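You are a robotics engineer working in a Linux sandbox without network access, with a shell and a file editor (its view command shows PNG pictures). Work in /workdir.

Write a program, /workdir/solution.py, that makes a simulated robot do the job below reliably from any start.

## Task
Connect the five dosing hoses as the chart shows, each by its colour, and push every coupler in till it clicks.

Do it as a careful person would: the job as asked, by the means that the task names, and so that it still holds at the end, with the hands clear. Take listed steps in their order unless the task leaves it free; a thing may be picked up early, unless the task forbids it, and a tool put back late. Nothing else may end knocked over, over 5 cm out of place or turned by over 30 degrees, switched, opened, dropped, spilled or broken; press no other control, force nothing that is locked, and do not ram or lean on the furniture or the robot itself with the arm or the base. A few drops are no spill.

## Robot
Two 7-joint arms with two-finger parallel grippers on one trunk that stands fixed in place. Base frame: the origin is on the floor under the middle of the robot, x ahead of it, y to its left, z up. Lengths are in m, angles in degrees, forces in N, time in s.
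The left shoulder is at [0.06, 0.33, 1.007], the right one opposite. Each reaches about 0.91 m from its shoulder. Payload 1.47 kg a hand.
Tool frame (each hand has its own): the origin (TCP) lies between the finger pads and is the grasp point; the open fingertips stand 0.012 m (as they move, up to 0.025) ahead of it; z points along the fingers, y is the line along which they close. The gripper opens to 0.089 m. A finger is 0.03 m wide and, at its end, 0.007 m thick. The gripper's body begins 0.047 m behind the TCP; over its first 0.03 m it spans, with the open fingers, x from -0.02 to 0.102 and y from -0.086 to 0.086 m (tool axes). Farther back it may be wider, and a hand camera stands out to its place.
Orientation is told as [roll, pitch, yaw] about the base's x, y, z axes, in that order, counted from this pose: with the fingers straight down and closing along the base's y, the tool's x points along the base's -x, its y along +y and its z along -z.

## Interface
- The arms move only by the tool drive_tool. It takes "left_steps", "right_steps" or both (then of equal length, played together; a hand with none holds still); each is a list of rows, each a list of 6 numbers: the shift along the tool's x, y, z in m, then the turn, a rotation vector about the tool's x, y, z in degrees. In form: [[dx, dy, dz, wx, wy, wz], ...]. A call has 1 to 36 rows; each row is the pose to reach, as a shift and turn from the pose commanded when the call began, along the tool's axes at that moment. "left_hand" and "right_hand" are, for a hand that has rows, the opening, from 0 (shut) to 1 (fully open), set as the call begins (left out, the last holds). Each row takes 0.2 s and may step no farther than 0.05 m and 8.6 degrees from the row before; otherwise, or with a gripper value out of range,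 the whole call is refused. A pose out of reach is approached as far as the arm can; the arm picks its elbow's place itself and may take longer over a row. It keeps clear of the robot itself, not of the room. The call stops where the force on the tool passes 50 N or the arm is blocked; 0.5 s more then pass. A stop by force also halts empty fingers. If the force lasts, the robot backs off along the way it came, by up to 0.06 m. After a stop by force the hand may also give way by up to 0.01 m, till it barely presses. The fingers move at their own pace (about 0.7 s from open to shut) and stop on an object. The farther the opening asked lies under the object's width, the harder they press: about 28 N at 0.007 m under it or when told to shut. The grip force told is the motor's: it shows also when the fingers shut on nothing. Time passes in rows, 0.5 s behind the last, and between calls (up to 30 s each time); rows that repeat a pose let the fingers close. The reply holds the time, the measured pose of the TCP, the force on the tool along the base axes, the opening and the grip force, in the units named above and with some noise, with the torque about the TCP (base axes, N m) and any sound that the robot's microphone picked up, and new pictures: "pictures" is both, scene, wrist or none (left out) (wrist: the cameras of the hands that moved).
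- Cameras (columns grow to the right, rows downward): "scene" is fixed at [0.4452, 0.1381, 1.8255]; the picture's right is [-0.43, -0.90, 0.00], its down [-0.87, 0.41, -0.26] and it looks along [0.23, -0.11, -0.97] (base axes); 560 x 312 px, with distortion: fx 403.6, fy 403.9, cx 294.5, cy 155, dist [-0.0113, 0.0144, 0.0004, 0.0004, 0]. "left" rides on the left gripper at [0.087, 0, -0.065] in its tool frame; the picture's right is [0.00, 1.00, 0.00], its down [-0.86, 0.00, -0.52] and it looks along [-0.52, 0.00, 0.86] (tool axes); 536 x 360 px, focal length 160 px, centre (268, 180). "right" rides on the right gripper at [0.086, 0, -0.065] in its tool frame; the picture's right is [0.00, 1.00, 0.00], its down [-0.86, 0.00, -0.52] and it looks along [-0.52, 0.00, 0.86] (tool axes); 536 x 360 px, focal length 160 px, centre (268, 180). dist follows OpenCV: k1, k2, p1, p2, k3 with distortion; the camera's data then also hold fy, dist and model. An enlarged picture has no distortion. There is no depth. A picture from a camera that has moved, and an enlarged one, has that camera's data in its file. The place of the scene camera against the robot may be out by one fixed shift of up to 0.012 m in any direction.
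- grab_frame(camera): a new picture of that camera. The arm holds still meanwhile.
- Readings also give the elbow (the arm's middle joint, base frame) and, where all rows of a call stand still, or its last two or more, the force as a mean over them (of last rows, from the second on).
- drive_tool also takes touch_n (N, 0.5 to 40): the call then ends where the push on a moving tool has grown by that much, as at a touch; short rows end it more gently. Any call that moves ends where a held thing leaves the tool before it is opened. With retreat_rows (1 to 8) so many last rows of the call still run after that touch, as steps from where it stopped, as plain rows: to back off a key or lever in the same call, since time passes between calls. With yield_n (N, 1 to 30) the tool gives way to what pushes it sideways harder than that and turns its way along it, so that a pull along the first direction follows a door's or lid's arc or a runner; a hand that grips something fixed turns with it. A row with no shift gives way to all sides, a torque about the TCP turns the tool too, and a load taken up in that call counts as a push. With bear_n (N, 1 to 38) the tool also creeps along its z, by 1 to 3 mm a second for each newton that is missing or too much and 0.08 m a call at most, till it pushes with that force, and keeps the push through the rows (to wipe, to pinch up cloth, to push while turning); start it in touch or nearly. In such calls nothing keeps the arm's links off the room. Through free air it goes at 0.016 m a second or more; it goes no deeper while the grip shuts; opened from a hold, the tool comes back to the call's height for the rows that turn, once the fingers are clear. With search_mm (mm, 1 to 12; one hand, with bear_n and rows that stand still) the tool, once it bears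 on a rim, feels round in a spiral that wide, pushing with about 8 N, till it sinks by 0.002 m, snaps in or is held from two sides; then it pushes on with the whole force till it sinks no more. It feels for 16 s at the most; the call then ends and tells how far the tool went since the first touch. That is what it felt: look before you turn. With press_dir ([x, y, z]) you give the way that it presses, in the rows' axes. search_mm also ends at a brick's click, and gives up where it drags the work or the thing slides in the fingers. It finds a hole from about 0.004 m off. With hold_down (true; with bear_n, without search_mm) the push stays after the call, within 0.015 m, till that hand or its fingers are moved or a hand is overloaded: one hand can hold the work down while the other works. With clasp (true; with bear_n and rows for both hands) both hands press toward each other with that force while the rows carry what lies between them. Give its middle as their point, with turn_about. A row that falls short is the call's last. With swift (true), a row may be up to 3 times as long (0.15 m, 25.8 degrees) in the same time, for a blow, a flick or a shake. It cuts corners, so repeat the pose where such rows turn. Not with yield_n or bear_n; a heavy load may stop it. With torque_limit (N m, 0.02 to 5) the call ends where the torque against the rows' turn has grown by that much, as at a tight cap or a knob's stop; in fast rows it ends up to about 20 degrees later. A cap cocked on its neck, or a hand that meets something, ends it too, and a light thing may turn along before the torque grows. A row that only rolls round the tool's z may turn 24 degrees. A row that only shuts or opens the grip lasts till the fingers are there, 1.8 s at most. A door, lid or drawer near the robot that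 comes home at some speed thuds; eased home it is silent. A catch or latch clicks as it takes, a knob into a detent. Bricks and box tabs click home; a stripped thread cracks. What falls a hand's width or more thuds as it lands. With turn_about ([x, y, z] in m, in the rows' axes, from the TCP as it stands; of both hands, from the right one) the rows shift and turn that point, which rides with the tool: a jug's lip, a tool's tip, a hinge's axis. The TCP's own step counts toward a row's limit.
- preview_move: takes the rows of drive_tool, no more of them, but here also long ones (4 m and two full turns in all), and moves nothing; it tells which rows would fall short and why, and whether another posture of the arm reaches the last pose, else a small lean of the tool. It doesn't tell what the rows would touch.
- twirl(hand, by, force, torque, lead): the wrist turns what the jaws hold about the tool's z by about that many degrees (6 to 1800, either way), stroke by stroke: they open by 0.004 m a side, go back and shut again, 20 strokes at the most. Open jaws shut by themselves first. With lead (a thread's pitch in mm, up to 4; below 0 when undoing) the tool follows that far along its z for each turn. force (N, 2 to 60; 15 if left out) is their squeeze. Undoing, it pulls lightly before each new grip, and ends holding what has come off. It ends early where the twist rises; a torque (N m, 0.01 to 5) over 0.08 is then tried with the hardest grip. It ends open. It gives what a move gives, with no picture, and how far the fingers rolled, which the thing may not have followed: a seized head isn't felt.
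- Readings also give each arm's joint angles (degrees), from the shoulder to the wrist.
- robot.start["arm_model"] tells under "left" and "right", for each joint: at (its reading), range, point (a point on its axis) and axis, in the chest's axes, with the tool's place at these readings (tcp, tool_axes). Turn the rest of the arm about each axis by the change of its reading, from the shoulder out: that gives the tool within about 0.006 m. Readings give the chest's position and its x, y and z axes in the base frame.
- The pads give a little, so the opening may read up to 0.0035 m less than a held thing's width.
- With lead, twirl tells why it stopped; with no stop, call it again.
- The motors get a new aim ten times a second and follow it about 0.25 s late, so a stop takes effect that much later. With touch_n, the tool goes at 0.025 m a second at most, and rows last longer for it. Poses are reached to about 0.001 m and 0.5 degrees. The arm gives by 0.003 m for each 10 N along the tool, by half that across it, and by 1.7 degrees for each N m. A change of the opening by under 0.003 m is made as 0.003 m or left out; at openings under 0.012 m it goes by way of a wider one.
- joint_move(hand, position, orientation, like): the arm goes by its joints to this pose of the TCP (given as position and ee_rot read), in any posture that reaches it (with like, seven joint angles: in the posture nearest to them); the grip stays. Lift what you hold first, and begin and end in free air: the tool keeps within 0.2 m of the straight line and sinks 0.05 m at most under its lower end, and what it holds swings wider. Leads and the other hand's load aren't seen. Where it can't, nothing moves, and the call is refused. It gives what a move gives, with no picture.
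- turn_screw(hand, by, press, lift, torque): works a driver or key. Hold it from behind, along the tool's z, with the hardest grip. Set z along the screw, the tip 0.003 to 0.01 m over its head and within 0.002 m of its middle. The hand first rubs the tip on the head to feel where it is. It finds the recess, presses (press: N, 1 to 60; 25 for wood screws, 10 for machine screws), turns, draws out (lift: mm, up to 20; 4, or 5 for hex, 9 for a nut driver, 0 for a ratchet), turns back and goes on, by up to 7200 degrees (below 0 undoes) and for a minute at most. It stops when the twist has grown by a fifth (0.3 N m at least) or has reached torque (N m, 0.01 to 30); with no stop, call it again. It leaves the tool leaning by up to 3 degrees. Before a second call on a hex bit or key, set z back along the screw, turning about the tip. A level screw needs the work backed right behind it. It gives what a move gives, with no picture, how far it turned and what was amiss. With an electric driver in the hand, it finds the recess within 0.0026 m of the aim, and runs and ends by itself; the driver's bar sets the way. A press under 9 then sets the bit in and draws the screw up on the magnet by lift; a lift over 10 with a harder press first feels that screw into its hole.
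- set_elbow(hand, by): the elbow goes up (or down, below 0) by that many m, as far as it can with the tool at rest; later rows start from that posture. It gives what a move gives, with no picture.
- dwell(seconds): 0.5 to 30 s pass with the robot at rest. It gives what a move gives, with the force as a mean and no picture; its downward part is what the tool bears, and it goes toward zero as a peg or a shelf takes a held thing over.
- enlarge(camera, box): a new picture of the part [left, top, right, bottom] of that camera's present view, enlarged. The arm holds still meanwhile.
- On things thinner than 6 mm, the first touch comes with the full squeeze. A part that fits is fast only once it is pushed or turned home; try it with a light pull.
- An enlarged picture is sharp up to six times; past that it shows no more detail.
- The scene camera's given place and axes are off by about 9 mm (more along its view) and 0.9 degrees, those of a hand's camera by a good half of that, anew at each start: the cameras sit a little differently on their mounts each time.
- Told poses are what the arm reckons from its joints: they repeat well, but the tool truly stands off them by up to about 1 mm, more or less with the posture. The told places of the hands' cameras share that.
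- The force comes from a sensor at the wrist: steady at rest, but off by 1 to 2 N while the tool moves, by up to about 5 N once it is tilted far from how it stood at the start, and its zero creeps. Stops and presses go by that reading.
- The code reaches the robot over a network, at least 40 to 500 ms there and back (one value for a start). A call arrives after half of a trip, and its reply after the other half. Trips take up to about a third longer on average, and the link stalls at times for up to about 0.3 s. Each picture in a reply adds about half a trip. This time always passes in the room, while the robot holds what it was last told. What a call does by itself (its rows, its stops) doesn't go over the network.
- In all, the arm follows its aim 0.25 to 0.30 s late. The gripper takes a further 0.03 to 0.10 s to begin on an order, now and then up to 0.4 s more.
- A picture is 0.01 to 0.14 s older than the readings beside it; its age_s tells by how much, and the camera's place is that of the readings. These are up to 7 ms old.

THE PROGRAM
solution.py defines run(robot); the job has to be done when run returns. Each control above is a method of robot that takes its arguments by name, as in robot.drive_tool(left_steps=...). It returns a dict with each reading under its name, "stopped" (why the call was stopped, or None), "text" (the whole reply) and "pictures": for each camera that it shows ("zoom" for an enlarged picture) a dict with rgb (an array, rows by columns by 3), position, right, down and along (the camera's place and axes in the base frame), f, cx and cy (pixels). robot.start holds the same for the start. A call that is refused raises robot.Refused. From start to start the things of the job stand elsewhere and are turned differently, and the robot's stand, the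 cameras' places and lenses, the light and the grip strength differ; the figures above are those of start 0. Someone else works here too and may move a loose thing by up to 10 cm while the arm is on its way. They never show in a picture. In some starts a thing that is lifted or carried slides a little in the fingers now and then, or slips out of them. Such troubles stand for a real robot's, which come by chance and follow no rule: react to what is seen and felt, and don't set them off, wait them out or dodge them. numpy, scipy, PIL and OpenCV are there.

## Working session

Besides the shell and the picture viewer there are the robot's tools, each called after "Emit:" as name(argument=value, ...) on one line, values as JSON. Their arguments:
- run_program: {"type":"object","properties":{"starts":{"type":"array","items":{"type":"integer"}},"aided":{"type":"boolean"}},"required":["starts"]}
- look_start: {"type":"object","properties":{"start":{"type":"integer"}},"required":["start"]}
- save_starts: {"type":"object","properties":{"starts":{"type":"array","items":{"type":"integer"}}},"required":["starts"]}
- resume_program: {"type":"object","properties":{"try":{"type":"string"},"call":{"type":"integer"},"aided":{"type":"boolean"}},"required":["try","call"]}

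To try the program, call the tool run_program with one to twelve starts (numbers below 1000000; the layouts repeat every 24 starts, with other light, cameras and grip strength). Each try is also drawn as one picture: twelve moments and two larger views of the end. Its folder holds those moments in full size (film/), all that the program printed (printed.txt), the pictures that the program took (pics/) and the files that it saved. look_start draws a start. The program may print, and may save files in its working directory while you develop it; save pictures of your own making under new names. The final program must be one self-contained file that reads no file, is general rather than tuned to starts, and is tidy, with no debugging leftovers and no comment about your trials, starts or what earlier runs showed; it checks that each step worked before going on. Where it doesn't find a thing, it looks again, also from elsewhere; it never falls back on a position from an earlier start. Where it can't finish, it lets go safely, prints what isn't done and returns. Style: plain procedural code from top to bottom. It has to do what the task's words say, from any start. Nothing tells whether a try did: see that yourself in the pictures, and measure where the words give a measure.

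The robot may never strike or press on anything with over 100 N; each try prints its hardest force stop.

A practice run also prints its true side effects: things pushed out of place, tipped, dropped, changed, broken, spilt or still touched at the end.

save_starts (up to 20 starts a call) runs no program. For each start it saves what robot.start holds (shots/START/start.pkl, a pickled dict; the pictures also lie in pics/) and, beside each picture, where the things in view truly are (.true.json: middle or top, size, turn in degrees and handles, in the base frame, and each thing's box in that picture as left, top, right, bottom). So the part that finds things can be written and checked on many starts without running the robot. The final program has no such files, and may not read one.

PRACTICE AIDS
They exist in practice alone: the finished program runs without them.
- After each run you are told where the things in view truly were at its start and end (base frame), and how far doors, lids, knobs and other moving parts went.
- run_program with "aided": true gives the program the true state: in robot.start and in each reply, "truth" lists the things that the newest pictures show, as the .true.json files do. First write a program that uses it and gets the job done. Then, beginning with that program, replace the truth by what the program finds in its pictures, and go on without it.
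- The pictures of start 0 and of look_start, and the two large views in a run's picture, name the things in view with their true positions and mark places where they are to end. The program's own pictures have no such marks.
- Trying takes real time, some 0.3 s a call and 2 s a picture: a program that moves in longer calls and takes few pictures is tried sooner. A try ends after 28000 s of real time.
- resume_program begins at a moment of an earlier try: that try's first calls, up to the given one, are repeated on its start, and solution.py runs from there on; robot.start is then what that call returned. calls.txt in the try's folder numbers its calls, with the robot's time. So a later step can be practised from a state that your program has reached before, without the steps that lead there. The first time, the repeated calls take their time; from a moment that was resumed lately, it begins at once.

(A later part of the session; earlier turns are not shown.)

```bash
cd /workdir && cat src/c_see.py; cat dev/hook.py; cat dev/mk.sh dev/show.sh
```

```text
# ---------------------------------------------------------------- pictures

def project(picture, points):
    offset = np.asarray(points, float) - picture['position']
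    depth = np.maximum(offset @ picture['along'], 1e-3)
    return np.stack([picture['cx'] - 0.5 + picture['f'] * (offset @ picture['right']) / depth,
                     picture['cy'] - 0.5 + picture['f'] * (offset @ picture['down']) / depth], -1)


def rays(picture, pixels):
    """Directions through pixels, each one metre deep along the view."""
    slopes = (np.asarray(pixels, float) + 0.5 - [picture['cx'], picture['cy']]) / picture['f']
    return picture['along'] + slopes[..., :1] * picture['right'] + slopes[..., 1:] * picture['down']


def on_level(picture, pixels, height):
    ray = rays(picture, pixels)
    return picture['position'] + ray * (height - picture['position'][2]) / np.minimum(ray[..., 2:], -1e-3)


def sample(image, pixels):
    """Values of an image at pixels, zero outside of it."""
    return ndimage.map_coordinates(image, [pixels[..., 1], pixels[..., 0]], order=1, output=np.float32)


def in_view(picture, point, margin=5):
    size = np.array(picture['rgb'].shape[1::-1])
    return bool(np.all(np.abs(project(picture, point) - size / 2) < size / 2 - margin))


def remounted(picture, offset):
    """The picture with its camera shifted and turned on its mount."""
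    axes = np.column_stack([picture['right'], picture['down'], picture['along']])
    right, down, along = (axes @ Rot.from_rotvec(offset[3:]).as_matrix()).T
    return dict(picture, position=picture['position'] + axes @ offset[:3], right=right, down=down, along=along)


def rejointed(picture, offsets):
    """The picture with each joint of its arm turned by a small angle."""
    points, axes = picture['joints']
    rot = Rot.from_rotvec(offsets @ axes).as_matrix()
    return dict(picture, position=picture['position'] + offsets @ np.cross(axes, picture['position'] - points),
                **{key: rot @ picture[key] for key in ('right', 'down', 'along')})


def colour_cast(rgb):
    pixels = rgb[::4, ::4].reshape(-1, 3).astype(np.float32) + 1
    greys = pixels[(pixels.max(1) > 110) & (pixels.max(1) < 246) & (pixels.min(1) > 0.75 * pixels.max(1))]
    return np.median(greys / greys.mean(1, keepdims=True), 0) if len(greys) > 100 else np.ones(3, np.float32)


def wide_picture(hand, corrected=True):
    picture = dict(S['robot'].grab_frame(camera=hand)['pictures'][hand], hand=hand)
    S['cast'][hand] = picture['cast'] = colour_cast(picture['rgb'])
    S['lens'][hand] = picture, tool_pose(hand)
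    picture['joints'] = [part[0] for part in forward(hand, S['now'][hand + '_joint angles'])[2:]]
    return remounted(picture, S['mount'][hand]) if corrected else picture


def close_picture(hand, point, zoom):
    """An enlarged picture around a point in the room."""
    last, (old_place, old_frame) = S['lens'][hand]
    place, frame = tool_pose(hand)
    column, row = project(remounted(last, S['mount'][hand]), old_place + old_frame @ frame.T @ (point - place))
    height, width = last['rgb'].shape[:2]
    left = int(np.clip(column - width / zoom / 2, 0, width - width / zoom))
    top = int(np.clip(row - height / zoom / 2, 0, height - height / zoom))
    reply = S['robot'].enlarge(camera=hand, box=[left, top, left + int(width / zoom), top + int(height / zoom)])
    return remounted(dict(reply['pictures']['zoom'], hand=hand, cast=S['cast'][hand]), S['mount'][hand])


def colour_mask(picture, hues):
    if 'hsv' not in picture:
        balanced = cv2.GaussianBlur(picture['rgb'] / (255 * picture['cast']), (0, 0), 0.6).astype(np.float32)
        picture['hsv'] = cv2.cvtColor(balanced, cv2.COLOR_RGB2HSV)
    hue, saturation, value = np.moveaxis(picture['hsv'], 2, 0)
    return ((hue - hues[0]) % 360 < hues[1] - hues[0]) & (saturation > 0.29) & (saturation * value > 0.05)


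def patch(picture, point, size=200, grain=0.0005):
    """The picture redrawn as if its camera looked straight at a point, with a fixed size of pixel there."""
    along = unit(point - picture['position'])
    right = unit(np.cross(picture['down'], along))
    view = dict(position=picture['position'], along=along, right=right, down=np.cross(along, right), cx=size / 2,
                cy=size / 2, f=np.linalg.norm(point - picture['position']) / grain, grain=grain, cast=picture['cast'])
    pixels = project(picture, view['position'] + rays(view, np.moveaxis(np.mgrid[:size, :size][::-1], 0, 2)))
    return dict(view, rgb=cv2.remap(picture['rgb'], pixels.astype(np.float32), None, cv2.INTER_CUBIC))


# ---------------------------------------------------------------- sockets

def socket_pixels(picture, height, low, high):
    """Pixels and scores of small dark or glinting discs on a level, between two corners on it."""
    xs, ys = np.meshgrid(np.arange(low[0], high[0], 0.001), np.arange(low[1], high[1], 0.001), indexing='ij')
    pixels = project(picture, np.stack([xs, ys, np.full_like(xs, height)], -1)).astype(np.float32)
    grey = cv2.remap(picture['rgb'], pixels, None, cv2.INTER_CUBIC).max(2).astype(np.float32)
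    core, soft = cv2.GaussianBlur(grey, (0, 0), 1.4), cv2.GaussianBlur(grey, (0, 0), 0.8)
    ring = np.stack([np.roll(soft, np.round(7 * np.array([np.cos(t), np.sin(t)])).astype(int), (0, 1))
                     for t in np.arange(12) * np.pi / 6])
    darkest, usual, brightest = ring.min(0), np.median(ring, 0), ring.max(0)
    score = (np.maximum(darkest - core, core - brightest) - 0.3 * (brightest - darkest)) / (np.maximum(usual, core) + 25)
    peaks = (score == ndimage.maximum_filter(score, 9)) & (score > 0.12)
    di, dj = np.mgrid[-6:7, -6:7]
    found = []
    for i, j in np.argwhere(peaks[8:-8, 8:-8]) + 8:
        share = (grey[i - 6:i + 7, j - 6:j + 7] - usual[i, j]) / (core[i, j] - usual[i, j])
        weight = np.clip(share - 0.35, 0, 0.5) * (di ** 2 + dj ** 2 <= 36) + 1e-9
        shift = 0.001 * np.array([(weight * di).sum(), (weight * dj).sum()]) / weight.sum()
        spot = np.array([xs[i, j] + shift[0], ys[i, j] + shift[1], height])
        if angle_between(picture['position'] - spot, Z) < 60:
            found.append([*project(picture, spot), score[i, j]])
    return np.reshape(found, (-1, 3))


def locate_station(pictures):
    """Finds the row of fixed sockets in uncorrected pictures, and with it how the hand cameras sit on their mounts."""
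    spots = [socket_pixels(picture, 0.8, (0.6, -0.7), (0.9, 0.45))[:, :2] for picture in pictures]
    best = (0, None)
    for height in np.arange(0.70, 0.785, 0.01):
        feet = np.vstack([on_level(picture, pixels, height + socket[2]) - socket
                          for picture, pixels in zip(pictures, spots) for socket in FIXED_SOCKETS])
        votes = [np.exp(-np.sum((feet - foot) ** 2, 1) / 0.009 ** 2).sum() for foot in feet]
        if votes and max(votes) > best[0]:
            best = max(votes), feet[np.argmax(votes)]
    if best[1] is None:
        return False

    def unpack(values):
        mounts, offsets = {'left': values[4:10], 'right': values[17:23]}, {'left': values[10:17], 'right': values[23:]}
        views = [rejointed(remounted(view, mounts[view['hand']]), offsets[view['hand']]) for view in pictures]
        return values[:3] + FIXED_SOCKETS @ turn(Z, np.degrees(values[3])).T, mounts, views

    def misses(values):
        sockets, _, views = unpack(values)
        seen = [(project(views[k], sockets[i]) - pixel) / 0.3 for k, i, pixel in sights]
        return np.r_[np.ravel(seen), values[3:] / spread]

    spread = np.r_[0.005, np.tile([0.005, 0.005, 0.008] + [0.007] * 3 + [0.001] * 7, 2)]
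    values = np.r_[best[1], np.zeros(len(spread))]
    for tolerance in (0.018, 0.006, 0.003):
        sockets, mounts, views = unpack(values)
        sights = []
        for k, i in np.ndindex(len(views), len(sockets)):
            gaps = np.linalg.norm(on_level(views[k], spots[k], sockets[i, 2]) - sockets[i], axis=1)
            if len(gaps) and gaps.min() < tolerance:
                sights.append((k, i, spots[k][gaps.argmin()]))
        values = least_squares(misses, values, loss='soft_l1', x_scale=0.001, max_nfev=40).x
    seen_by = np.bincount([k for k, _, _ in sights], minlength=len(pictures))
    good_views = [picture['hand'] for picture, count in zip(pictures, seen_by) if count >= 2]
    if len({i for _, i, _ in sights}) < 7 or min(good_views.count(picture['hand']) for picture in pictures) < 3:
        return False
    S['foot'] = values[:3]
    S['sockets'][2:], S['mount'], _ = unpack(values)
    return True


def can_socket(picture, index):
    """The socket in the white cap of a can, or None."""
    height, foot = S['foot'][2] + CAN_HEIGHT, S['foot']
    paint = colour_mask(picture, CAN_HUES[index]).astype(np.float32)
    white = (picture['hsv'][..., 1] < 0.22).astype(np.float32) * (picture['hsv'][..., 2] > 0.35)
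    circle = turn(Z, np.arange(0, 360, 15.0)) @ X
    best = (0.0, None)
    for *pixel, score in socket_pixels(picture, height, foot[:2] + [-0.2, 0.45], foot[:2] + [0.25, 1.0]):
        spot = on_level(picture, pixel, height)
        cap = sample(white, project(picture, spot + 0.015 * circle)).mean()
        can = sample(paint, project(picture, spot + 0.036 * circle - 0.022 * Z)).mean()
        if cap > 0.8 and can > 0.4 and score > best[0]:
            best = score, spot
    return best[1]


# ---------------------------------------------------------------- the chart

def read_chart(picture):
    """For each colour its two sockets, counted from the left: the chart's lines as they leave the row of terminals."""
    labels = sum((k + 1) * colour_mask(picture, hues).astype(np.uint8) for k, hues in enumerate(HUES.values()))
    height, width = labels.shape
    votes = {}
    for slope in np.arange(-0.3, 0.3, 0.012):
        sheared = cv2.warpAffine(labels, np.array([[1, 0, 0], [-slope, 1, slope * width / 2]]), (width, height),
                                 flags=cv2.INTER_NEAREST)
        for row in sheared[np.all([(sheared == k + 1).any(1) for k in range(len(HUES))], 0)]:
            edges = np.flatnonzero(np.diff(row, prepend=0, append=0))
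            strokes = [(row[a], (a + b) / 2) for a, b in zip(edges[:-1], edges[1:]) if row[a] and 2 <= b - a <= 12]
            for k in range(len(strokes) - 9):
                colours, columns = zip(*strokes[k:k + 10])
                gaps = np.diff(columns)
                if all(colours.count(c) == 2 for c in colours) and gaps.max() < 2 * gaps.min():
                    votes[colours] = votes.get(colours, 0) + 1
    order = max(votes, key=votes.get, default=None)
    if order is None or votes[order] < max(4, 0.8 * sum(votes.values())):
        return None
    return {colour: [i for i, c in enumerate(order) if c == k + 1] for k, colour in enumerate(HUES)}


# ---------------------------------------------------------------- couplers

def ring(radius, along, count=6):
    angles = np.arange(count) * 2 * np.pi / count
    return np.column_stack([radius * np.cos(angles), radius * np.sin(angles), np.full(count, along)])


BODY = np.vstack([ring(radius, along) for along, radius in HEXAGON])
FERRULE = np.vstack([ring(0.005, BODY_BACK, 8), ring(0.0045, FERRULE_END, 8)])
NOSE = np.vstack([ring(0.0038, BODY_FRONT, 8), ring(0.0038, NOSE_END, 8)])
HOSE_STUB = np.vstack([ring(0.003, FERRULE_END, 8), ring(0.003, FERRULE_END - 0.016, 8)])


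def axes_along(axis):
    """Axes for a coupler, the last toward its nose."""
    across = unit(np.cross(Z + 1e-6 * X, axis))
    return np.column_stack([np.cross(across, axis), across, axis])


def coupler_patch(picture, centre, colour):
    view = patch(picture, centre)
    mask = cv2.morphologyEx(colour_mask(view, HUES[colour]).astype(np.uint8), cv2.MORPH_CLOSE, np.ones((3, 3)))
    inside, outside = (cv2.distanceTransform(m, cv2.DIST_L2, 5) for m in (mask, 1 - mask))
    depth = np.clip(inside - outside + 0.5 - mask, -30, 30) * view['grain']
    return dict(view, mask=mask > 0, depth=cv2.GaussianBlur(depth, (0, 0), 1))


def silhouette(view, centre, axes, parts):
    """An image of convex parts of a coupler, painted in the given order with the given values."""
    image = np.zeros(view['mask'].shape, np.uint8)
    for corners, value in parts:
        outline = cv2.convexHull(np.round(8 * project(view, centre + corners @ axes.T)).astype(np.int32))
        cv2.fillConvexPoly(image, outline, value, shift=3)
    return image


def likeness(view, centre, axes):
    """How well a coupler so placed explains the colour in and just around its outline, from 0 to 1."""
    parts = [(NOSE, 0), (BODY, 1), (FERRULE, 0), (HOSE_STUB, 1)]
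    drawn = silhouette(view, centre, axes, parts if axes[:, 2] @ view['along'] > 0 else parts[::-1])
    around = cv2.dilate(drawn, np.ones((15, 15), np.uint8)) > 0
    return (view['mask'] & (drawn > 0)).sum() / max(1, ((view['mask'] & around) | (drawn > 0)).sum())


def outline_points(view, centre, axes):
    """Points of the hexagon, in its own axes, that lie on its free outline."""
    hull = BODY[cv2.convexHull(project(view, centre + BODY @ axes.T).astype(np.float32), returnPoints=False)[:, 0]]
    points = np.vstack([np.linspace(a, b, 2 + int(np.linalg.norm(b - a) / 0.004))[:-1]
                        for a, b in zip(hull, np.roll(hull, -1, 0))])
    behind = axes[:, 2] @ view['along'] > 0
    cover = silhouette(view, centre, axes, [(FERRULE, 1), (HOSE_STUB, 1)] if behind else [(NOSE, 1), (HOSE_STUB, 1)])
    return points[sample(cv2.dilate(cover, np.ones((3, 3), np.uint8)), project(view, centre + points @ axes.T)) < 0.5]


def placed(centre, axes, **more):
    return dict(centre=centre, axes=axes, axis=axes[:, 2], **more)


def fit_outline(views, centre, axis):
    """Moves a coupler till its outline lies on the edge of its colour."""
    def moved(values):
        return centre + values[:3], Rot.from_rotvec(values[3:]).as_matrix() @ axes_along(axis)

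    def misses(values):
        place, turned = moved(values)
        edges = [sample(view['depth'], project(view, place + points @ turned.T)) for view, points in zip(views, outlines)]
        edges = np.concatenate(edges) / 0.0006
        return np.r_[np.sign(edges) * np.sqrt(np.log1p(edges ** 2)), values[:3] / 0.01, values[3:] / 0.7]

    def slopes(values):
        return np.column_stack([(misses(values + step) - misses(values - step)) / (2 * step.sum())
                                for step in np.diag([1e-4] * 3 + [6e-3] * 3)])

    values = np.zeros(6)
    for _ in range(3):
        outlines = [outline_points(view, *moved(values)) for view in views]
        values = least_squares(misses, values, slopes, x_scale=[0.001] * 3 + [0.06] * 3, max_nfev=8).x
    return placed(*moved(values), match=np.mean([likeness(view, *moved(values)) for view in views]))


@lru_cache
def edge_marks():
    """Points on the edges of a coupler, in its own axes, and the way the edge runs at each."""
    rims = [*BODY.reshape(4, 6, 3)[1:], *(ring(radius, along, 14) for along, radius in ROUND_RIMS)]
< truncated lines 283-292 >
... axes - points)
    to_flats = np.abs(sights[..., :2] @ ring(CORNER_RADIUS / FLAT_RADIUS, 0, 12)[1:6:2, :2].T).max(-1)
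    on_hexagon = (sights[..., 2] > BODY_BACK) & (sights[..., 2] < BODY_FRONT)
    outward = np.where(on_hexagon, to_flats, np.linalg.norm(sights[..., :2], axis=-1))
    seen = (outward > np.interp(sights[..., 2], *PROFILE.T) - 0.00005).all(0)
    return points[seen], ways[seen]


def edge_image(view):
    """For each pixel the direction of its edge as a tensor, faint edges made as strong as sharp ones."""
    image = np.log(cv2.GaussianBlur(view['rgb'].astype(np.float32), (0, 0), 1) + 25)
    across, down = (cv2.Sobel(image, -1, *way, scale=1 / 8) for way in ((1, 0), (0, 1)))
    tensor = np.dstack([(down * down).sum(2), -2 * (across * down).sum(2), (across * across).sum(2)])
    return tensor / (cv2.dilate(tensor[..., 0] + tensor[..., 2], np.ones((5, 5))) + 0.008 ** 2)[..., None]


def edge_support(view, image, centres, axes):
    """For rows of like poses, how much of the coupler's edges lies on edges of the picture."""
    points, ways = visible_marks(view, centres.mean(0), axes.mean(0))
    points, ways = centres[:, None] + points @ axes.transpose(0, 2, 1), ways @ axes.transpose(0, 2, 1)
    pixels = project(view, points)
    dx, dy = np.moveaxis(project(view, points + view['grain'] * ways) - pixels, 2, 0)
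    tensor, length = cv2.remap(image, pixels.astype(np.float32), None, cv2.INTER_LINEAR), np.hypot(dx, dy) + 1e-6
    return ((tensor[..., 0] * dx * dx + tensor[..., 1] * dx * dy + tensor[..., 2] * dy * dy) / length - 0.15 * length).sum(1)


def fit_edges(pictures, colour, coupler, trust_axes, shifts, turns):
    """Moves a coupler till its edges lie on those in the pictures; shifts and turns tell how far it may well be off."""
    views = [patch(picture, coupler['centre'], 260, 0.0003) for picture in pictures]
    images = [edge_image(view) for view in views]
    stages = [[cv2.GaussianBlur(image, (0, 0), blur) for image in images] for blur in np.geomspace(1.5, 0.4, 8)]
    random, fits = np.random.default_rng(len(S['tried'])), []
    for roll in range(0, 60, 10):
        values = random.normal(size=(2000, 7)) * random.choice([1, 1, 2], (2000, 1))
        for stage in stages:
            centres = coupler['centre'] + values[:, :3] * shifts @ trust_axes.T
            axes = (Rot.from_rotvec(values[:, 3:6] * turns @ trust_axes.T, degrees=True).as_matrix()
                    @ coupler['axes'] @ turn(Z, roll + 3 * values[:, 6]))
            merits = sum(edge_support(view, image, centres, axes) for view, image in zip(views, stage))
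            merits = (merits - 0.1 * (values[:, :6] ** 2).sum(1)) / len(views)
            order = np.argsort(-merits)[:10]
            scatter = random.multivariate_normal(np.zeros(7), 0.3 * np.cov(values[order].T) + 0.003 * np.eye(7), 110)
            values = np.vstack([values[order], np.tile(values[order], (11, 1)) + scatter])
        fits.append(placed(centres[order[:5]].mean(0), Rot.from_matrix(axes[order[:5]]).mean().as_matrix(), edges=merits.max()))
    best = max(fits, key=lambda fit: fit['edges'])
    matches = [likeness(coupler_patch(picture, best['centre'], colour), best['centre'], best['axes']) for picture in pictures]
    return dict(best, match=np.mean(matches))


def certainty(fit):
    """How well edges and colour together bear a fit out: about 1.7 for a coupler in plain view, under 1 for none."""
    return fit['edges'] / 40 + fit['match']


def outline_fits(pictures, colour, centre):
    """Rough poses of a coupler of this colour near a point, from pictures taken at different places, the best first."""
    views = [coupler_patch(picture, centre, colour) for picture in pictures]
    steps = np.arange(150) + 0.5
    heights = 1 - 2 * steps / len(steps)
    ways = np.column_stack([*(np.sqrt(1 - heights ** 2) * [np.cos(2.4 * steps), np.sin(2.4 * steps)]), heights])
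    scores = np.array([sum(likeness(view, centre + 0.003 * way, axes_along(way)) for view in views) for way in ways])
    first = ways[scores.argmax()]
    second = ways[np.where(angle_between(ways, first) > 50, scores, 0).argmax()]
    return sorted((fit_outline(views, centre + 0.003 * way, way) for way in (first, second)), key=lambda fit: -fit['match'])


def measure_coupler(pictures, colour, centre):
    """The pose of a coupler of this colour near a point, from enlarged pictures."""
    rough = outline_fits(pictures, colour, centre)
    fits = [fit_edges(pictures, colour, fit, np.eye(3), [0.0008] * 3, [3.5] * 3) for fit in rough
            if fit['match'] > max(0.5, rough[0]['match'] - 0.12)]
    return max(fits, key=lambda fit: fit['edges'], default=dict(rough[0], edges=0))


def thick_spots(picture, colour):
    """Pixels where this colour is thicker than a hose and thinner than a can, with half the thickness in pixels."""
    mask = cv2.resize(colour_mask(picture, HUES[colour]).astype(np.uint8), None, fx=2, fy=2)
    thickness = cv2.distanceTransform(cv2.morphologyEx(mask, cv2.MORPH_CLOSE, np.ones((3, 3))), cv2.DIST_L2, 5) / 2
    expected = FLAT_RADIUS * picture['f'] / (picture['position'][2] - S['foot'][2])
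    smooth = cv2.GaussianBlur(thickness ** 2, (0, 0), 1.6 * expected)
    peaks = (smooth == cv2.dilate(smooth, np.ones((int(4 * expected),) * 2))) & (smooth > 0)
    peaks = np.argwhere(peaks & (thickness > 0.3 * expected) & (thickness < 3 * expected))
    return (peaks[:, ::-1] - 0.5) / 2, thickness[peaks[:, 0], peaks[:, 1]]


def could_be_loose(point):
    low, high = S['foot'] + TABLE
    return (np.all(point > low - [0.08, 0.06, 0.05]) and np.all(point < high + [-0.2, 0.02, 0.22])
            and box_distance(point, fixture_boxes()) > 0.002
            and all(np.linalg.norm(point - S['sockets'][i] - 0.016 * Z) > 0.014 for i in S['plugged']))


def coupler_spots(pictures, colour, wanted):
    """Wanted places where pictures from at least two sides show a lump of this colour, the best seen first."""
    spots = [(k, ray, half / picture['f']) for k, picture in enumerate(pictures)
             for pixels, halves in [thick_spots(picture, colour)] for ray, half in zip(rays(picture, pixels), halves)]
    crossings = []
    for n, (k, ray, half) in enumerate(spots):
        for j, other, other_half in spots[:n]:
            if j != k and 12 < angle_between(ray, other) < 110:
                eye, other_eye = pictures[k]['position'], pictures[j]['position']
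                depths = np.linalg.lstsq(np.column_stack([ray, -other]), other_eye - eye, rcond=None)[0]
                a, b, radii = eye + depths[0] * ray, other_eye + depths[1] * other, depths * [half, other_half]
                if np.linalg.norm(a - b) < 0.007 and 0.0048 < radii.min() and radii.max() < 0.014:
                    crossings.append((a + b) / 2)
    crossings = np.reshape([point for point in crossings if wanted(point)], (-1, 3))
    found = []
    while len(crossings):
        close = np.linalg.norm(crossings[:, None] - crossings, axis=2) < 0.01
        found.append(np.median(crossings[close[close.sum(1).argmax()]], 0))
        crossings = crossings[np.linalg.norm(crossings - found[-1], axis=1) > 0.02]
    return found


# ======== development hooks
import pickle, time, traceback, builtins
np.set_printoptions(precision=4, suppress=True, linewidth=220)
LOG = open('log.txt', 'w')
DATA = []
def log(*a):
    builtins.print('%6.1f' % S.get('now', {}).get('clock', 0), *a, file=LOG); LOG.flush()
def slim(p):
    return {k: v for k, v in p.items() if k != 'hsv'}
class Spy:
    def __init__(s, r): s.r = r; s.start = r.start; s.Refused = r.Refused; s.n = 0
    def __getattr__(s, name):
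        def call(**kw):
            s.n += 1
            if S['now']['clock'] > LIMIT: raise KeyboardInterrupt
            try: r = getattr(s.r, name)(**kw)
            except s.r.Refused as e:
                log('#%d' % s.n, name, 'REFUSED', e); raise
            if r.get('truth'): S['truth'] = r['truth']
            if name in ('grab_frame', 'enlarge'): log('#%d' % s.n, name, kw.get('box', '')); return r
            h = kw.get('hand') or ('left' if 'left_steps' in kw else 'right')
            opt = {k: (round(v, 2) if isinstance(v, float) else v) for k, v in kw.items() if k in ('touch_n', 'bear_n', 'search_mm', 'left_hand', 'right_hand')}
            ex = [l[:90] for l in r['text'].split('\n') if l.startswith('heard') or 'first touch' in l]
            dq = '' if 'like' not in kw else 'dq %d' % np.abs(np.array(kw['like']) - r[h + '_joint angles']).max()
            log('#%d' % s.n, name[:5], h[0], opt or '', r[h + '_position'], np.round(r[h + '_joint angles']).astype(int), dq, 'F', r[h + '_ft_force'], 'gap', r[h + '_finger_gap'], (r['stopped'] or '')[:100], ex or '')
            return r
        return call
def true_couplers(colour):
    T = S.get('truth') or []
    ends = [np.array(c) for t in T if t['name'] == colour + ' dosing hose' for c in t.get('corners', [])]
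    out = []
    for t in T:
        if t['name'] == colour + ' coupler':
            c = np.array(t['centre']); e = [x for x in ends if abs(np.linalg.norm(x - c) - 0.023) < 0.002]
            out.append(dict(centre=c, tilt=t.get('tilt'), axis=unit(c - e[0]) if e else None))
    return out
def keep(kind, **kw):
    DATA.append(dump(dict(kind=kind, clock=S['now']['clock'], truth=S.get('truth'), state={k: S.get(k) for k in ('foot', 'mount')} | dict(sockets=S['sockets'].copy(), plugged=dict(S['plugged'])), **kw)))
def dump(item):
    def pack(v):
            return {k: (cv2.imencode('.jpg', x, [1, 97])[1] if k == 'rgb' else pack(x)) for k, x in v.items() if k not in ('hsv', 'truth_')}
        if isinstance(v, (list, tuple)): return [pack(x) for x in v]
        return v
    return pack(item)
SHOTS = []
def draw(picture, fit, label):
    view = patch(picture, fit['centre'], 260, 0.0003)
    im = view['rgb'][:, :, ::-1].copy()
    pts, _ = visible_marks(view, fit['centre'], fit['axes'])
    for p in project(view, fit['centre'] + pts @ fit['axes'].T): cv2.circle(im, tuple(np.round(p * 8).astype(int).tolist()), 4, (255, 0, 255), -1, shift=3)
    cv2.putText(im, '%s e%.0f m%.2f' % (label, fit.get('edges', 0), fit['match']), (3, 14), 0, 0.5, (0, 255, 255))
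    return im
def vs_truth(colour, c):
    T = true_couplers(colour)
    if not T: return ''
    t = min(T, key=lambda t: np.linalg.norm(t['centre'] - c['centre']))
    return 'err %s tilt %.0f/%s' % (np.round((c['centre'] - t['centre']) * 1000, 1), angle_between(c['axis'], -Z), t['tilt'])
def wrap(name, after=None, before=None):
    f = globals()[name]
    def g(*a, **k):
        if before: before(*a, **k)
        r = f(*a, **k)
        if after: after(r, *a, **k)
        return r
    globals()[name] = g
def _measured(r, pictures, colour, centre):
    log('  measure', colour, r['centre'], r['axis'].round(2), 'edges %.0f match %.2f' % (r['edges'], r['match']), vs_truth(colour, r))
    for p in pictures: SHOTS.append(draw(p, r, '#%d m' % S['robot'].n))
def _refit(r, pictures, colour, coupler, trust, shifts, turns):
    if turns[0] != 1: return
    log('  refit moved', np.round((r['centre'] - coupler['centre']) * 1000, 1), 'turned %.1f' % angle_between(r['axis'], coupler['axis']), 'edges %.0f match %.2f' % (r['edges'], r['match']), vs_truth(colour, r))
    SHOTS.append(draw(pictures[0], r, '#%d r' % S['robot'].n))
def _held(r, picture, colour, coupler, frame):
    hand = picture['hand']; h = seen_from(tool_pose(hand), r)
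    keep('held', picture=picture, colour=colour, prior=coupler, fit=r, pose=tool_pose(hand))
    log('  held', h['centre'], 'lean %.1f' % (90 - angle_between(Z, h['axis'])), 'moved', np.round(frame.T @ (r['centre'] - coupler['centre']) * 1000, 1), 'short %.4f' % fingers_short(h), 'edges %.0f match %.2f' % (r['edges'], r['match']), vs_truth(colour, r))
    SHOTS.append(draw(picture, r, '#%d h' % S['robot'].n))
wrap('measure_coupler', _measured)
wrap('fit_edges', _refit)
wrap('fit_held', _held)
wrap('coupler_spots', lambda r, p, c, w: log('  spots', c, len(r), np.round(r[:4], 3).tolist()) if w is could_be_loose else None)
wrap('seen_seated', lambda r, p, i: log('  seated', i, r) if p else None)
wrap('look_at', lambda r, hand, point, views: keep('look', wide=r[0], close=r[1], guess=point, colour=S.get('colour')) if KEEP else None)
wrap('plugging_leans', lambda r, hand, c, s: log('  leans', hand, {k: round(float(v), 2) for k, v in r.items()}) if r else None)
wrap('plan_grip', lambda r, hand, c, p, col, leans: log('  grip', hand, 'cost %.2f' % r['cost'], *(['depth %.3f' % r['depth'], 'lean %.0f' % (90 - angle_between(r['frame'][:, 2], c['axis'])), 'z', r['frame'][:, 2].round(2)] if 'depth' in r else [])))
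wrap('sight_socket', lambda r, hand, i: log('  socket', i, r, None if r is None else np.round(1000 * (r - S['sockets'][i]), 1)))
wrap('connect_end', before=lambda c: S.update(colour=c) or log('=== END', c, sorted(S['plugged']), [S['guess'][i].round(3).tolist() for i in S['chart'][c]]))
wrap('set_nose', lambda r, hand, s: log('  nose', np.round(1000 * (held_coupler(hand)['centre'] + NOSE_END * held_coupler(hand)['axis'] - s), 1), 'tilt %.1f' % angle_between(held_coupler(hand)['axis'], -Z)) or S.update(sock=s))
wrap('push', lambda r, hand, f, s: log('  push', f, r, np.round(1000 * (held_coupler(hand)['centre'] + NOSE_END * held_coupler(hand)['axis'] - S.get('sock', 0)), 1), S['now'][hand + '_moment']))
wrap('find_hole', lambda r, hand, s, w: log('  hole', np.round(1000 * (held_coupler(hand)['centre'] + NOSE_END * held_coupler(hand)['axis'] - s), 1)))
wrap('holds', lambda r, hand, f: log('  holds', f, r))
def print(*a):
    builtins.print(' '.join(map(str, a))[:70]); log('!!!', *a)
wrap('put_down', lambda r, *a: log('  put down at', r), lambda *a: log('  putting down', traceback.format_exc().split('\n')[-2]))
wrap('survey_hoses', lambda r, p: log('survey', S['foot'], S['sockets'][:2].ravel(), S['mount'], S['length'], S['chart']))
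KEEP = True
LIMIT = 1100
_run = run
def run(robot):
    try: _run(Spy(robot))
    except KeyboardInterrupt: builtins.print('TIME LIMIT')
    except Exception:
        log(traceback.format_exc()); builtins.print(traceback.format_exc()[-200:])
    for k in range(0, len(SHOTS), 30):
        ims = SHOTS[k:k + 30]; ims += [np.zeros_like(ims[0])] * (-len(ims) % 6)
        cv2.imwrite('fits%d.png' % (k // 30), np.vstack([np.hstack(ims[i:i + 6]) for i in range(0, len(ims), 6)]))
    pickle.dump(DATA, open('data.pkl', 'wb'))
#!/bin/bash
cd /workdir; cat src/a_head.py src/b_move.py src/c_see.py src/d_task.py src/e_act.py src/f_run.py "$@" > solution.py; python3 -c "import ast;ast.parse(open('solution.py').read())"
#!/bin/bash
# show.sh run from to
awk -v a=$2 -v b=$3 '$1+0>=a && $1+0<=b' /workdir/runs/$1/log.txt | grep -v "grab_frame\|enlarge\|let go" | sed -e 's/stopped in row [0-9]* ([a-z]* hand)://' -e 's/the force on the tool changed by as much as was asked.*/TOUCH/' -e 's/it sank and bears again, or is held from two sides[^[]*/SANK /' -e 's/  */ /g' | cut -c1-190
```

```bash
cd /workdir && dev/mk.sh dev/hook.py && df -h /workdir | tail -1 && free -m
```

```text
/dev/vda        252G  3.4G   78G   5% /
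               total        used        free      shared  buff/cache   available
Mem:            3984         377        3497          13         343        3607
Swap:              0           0           0
```

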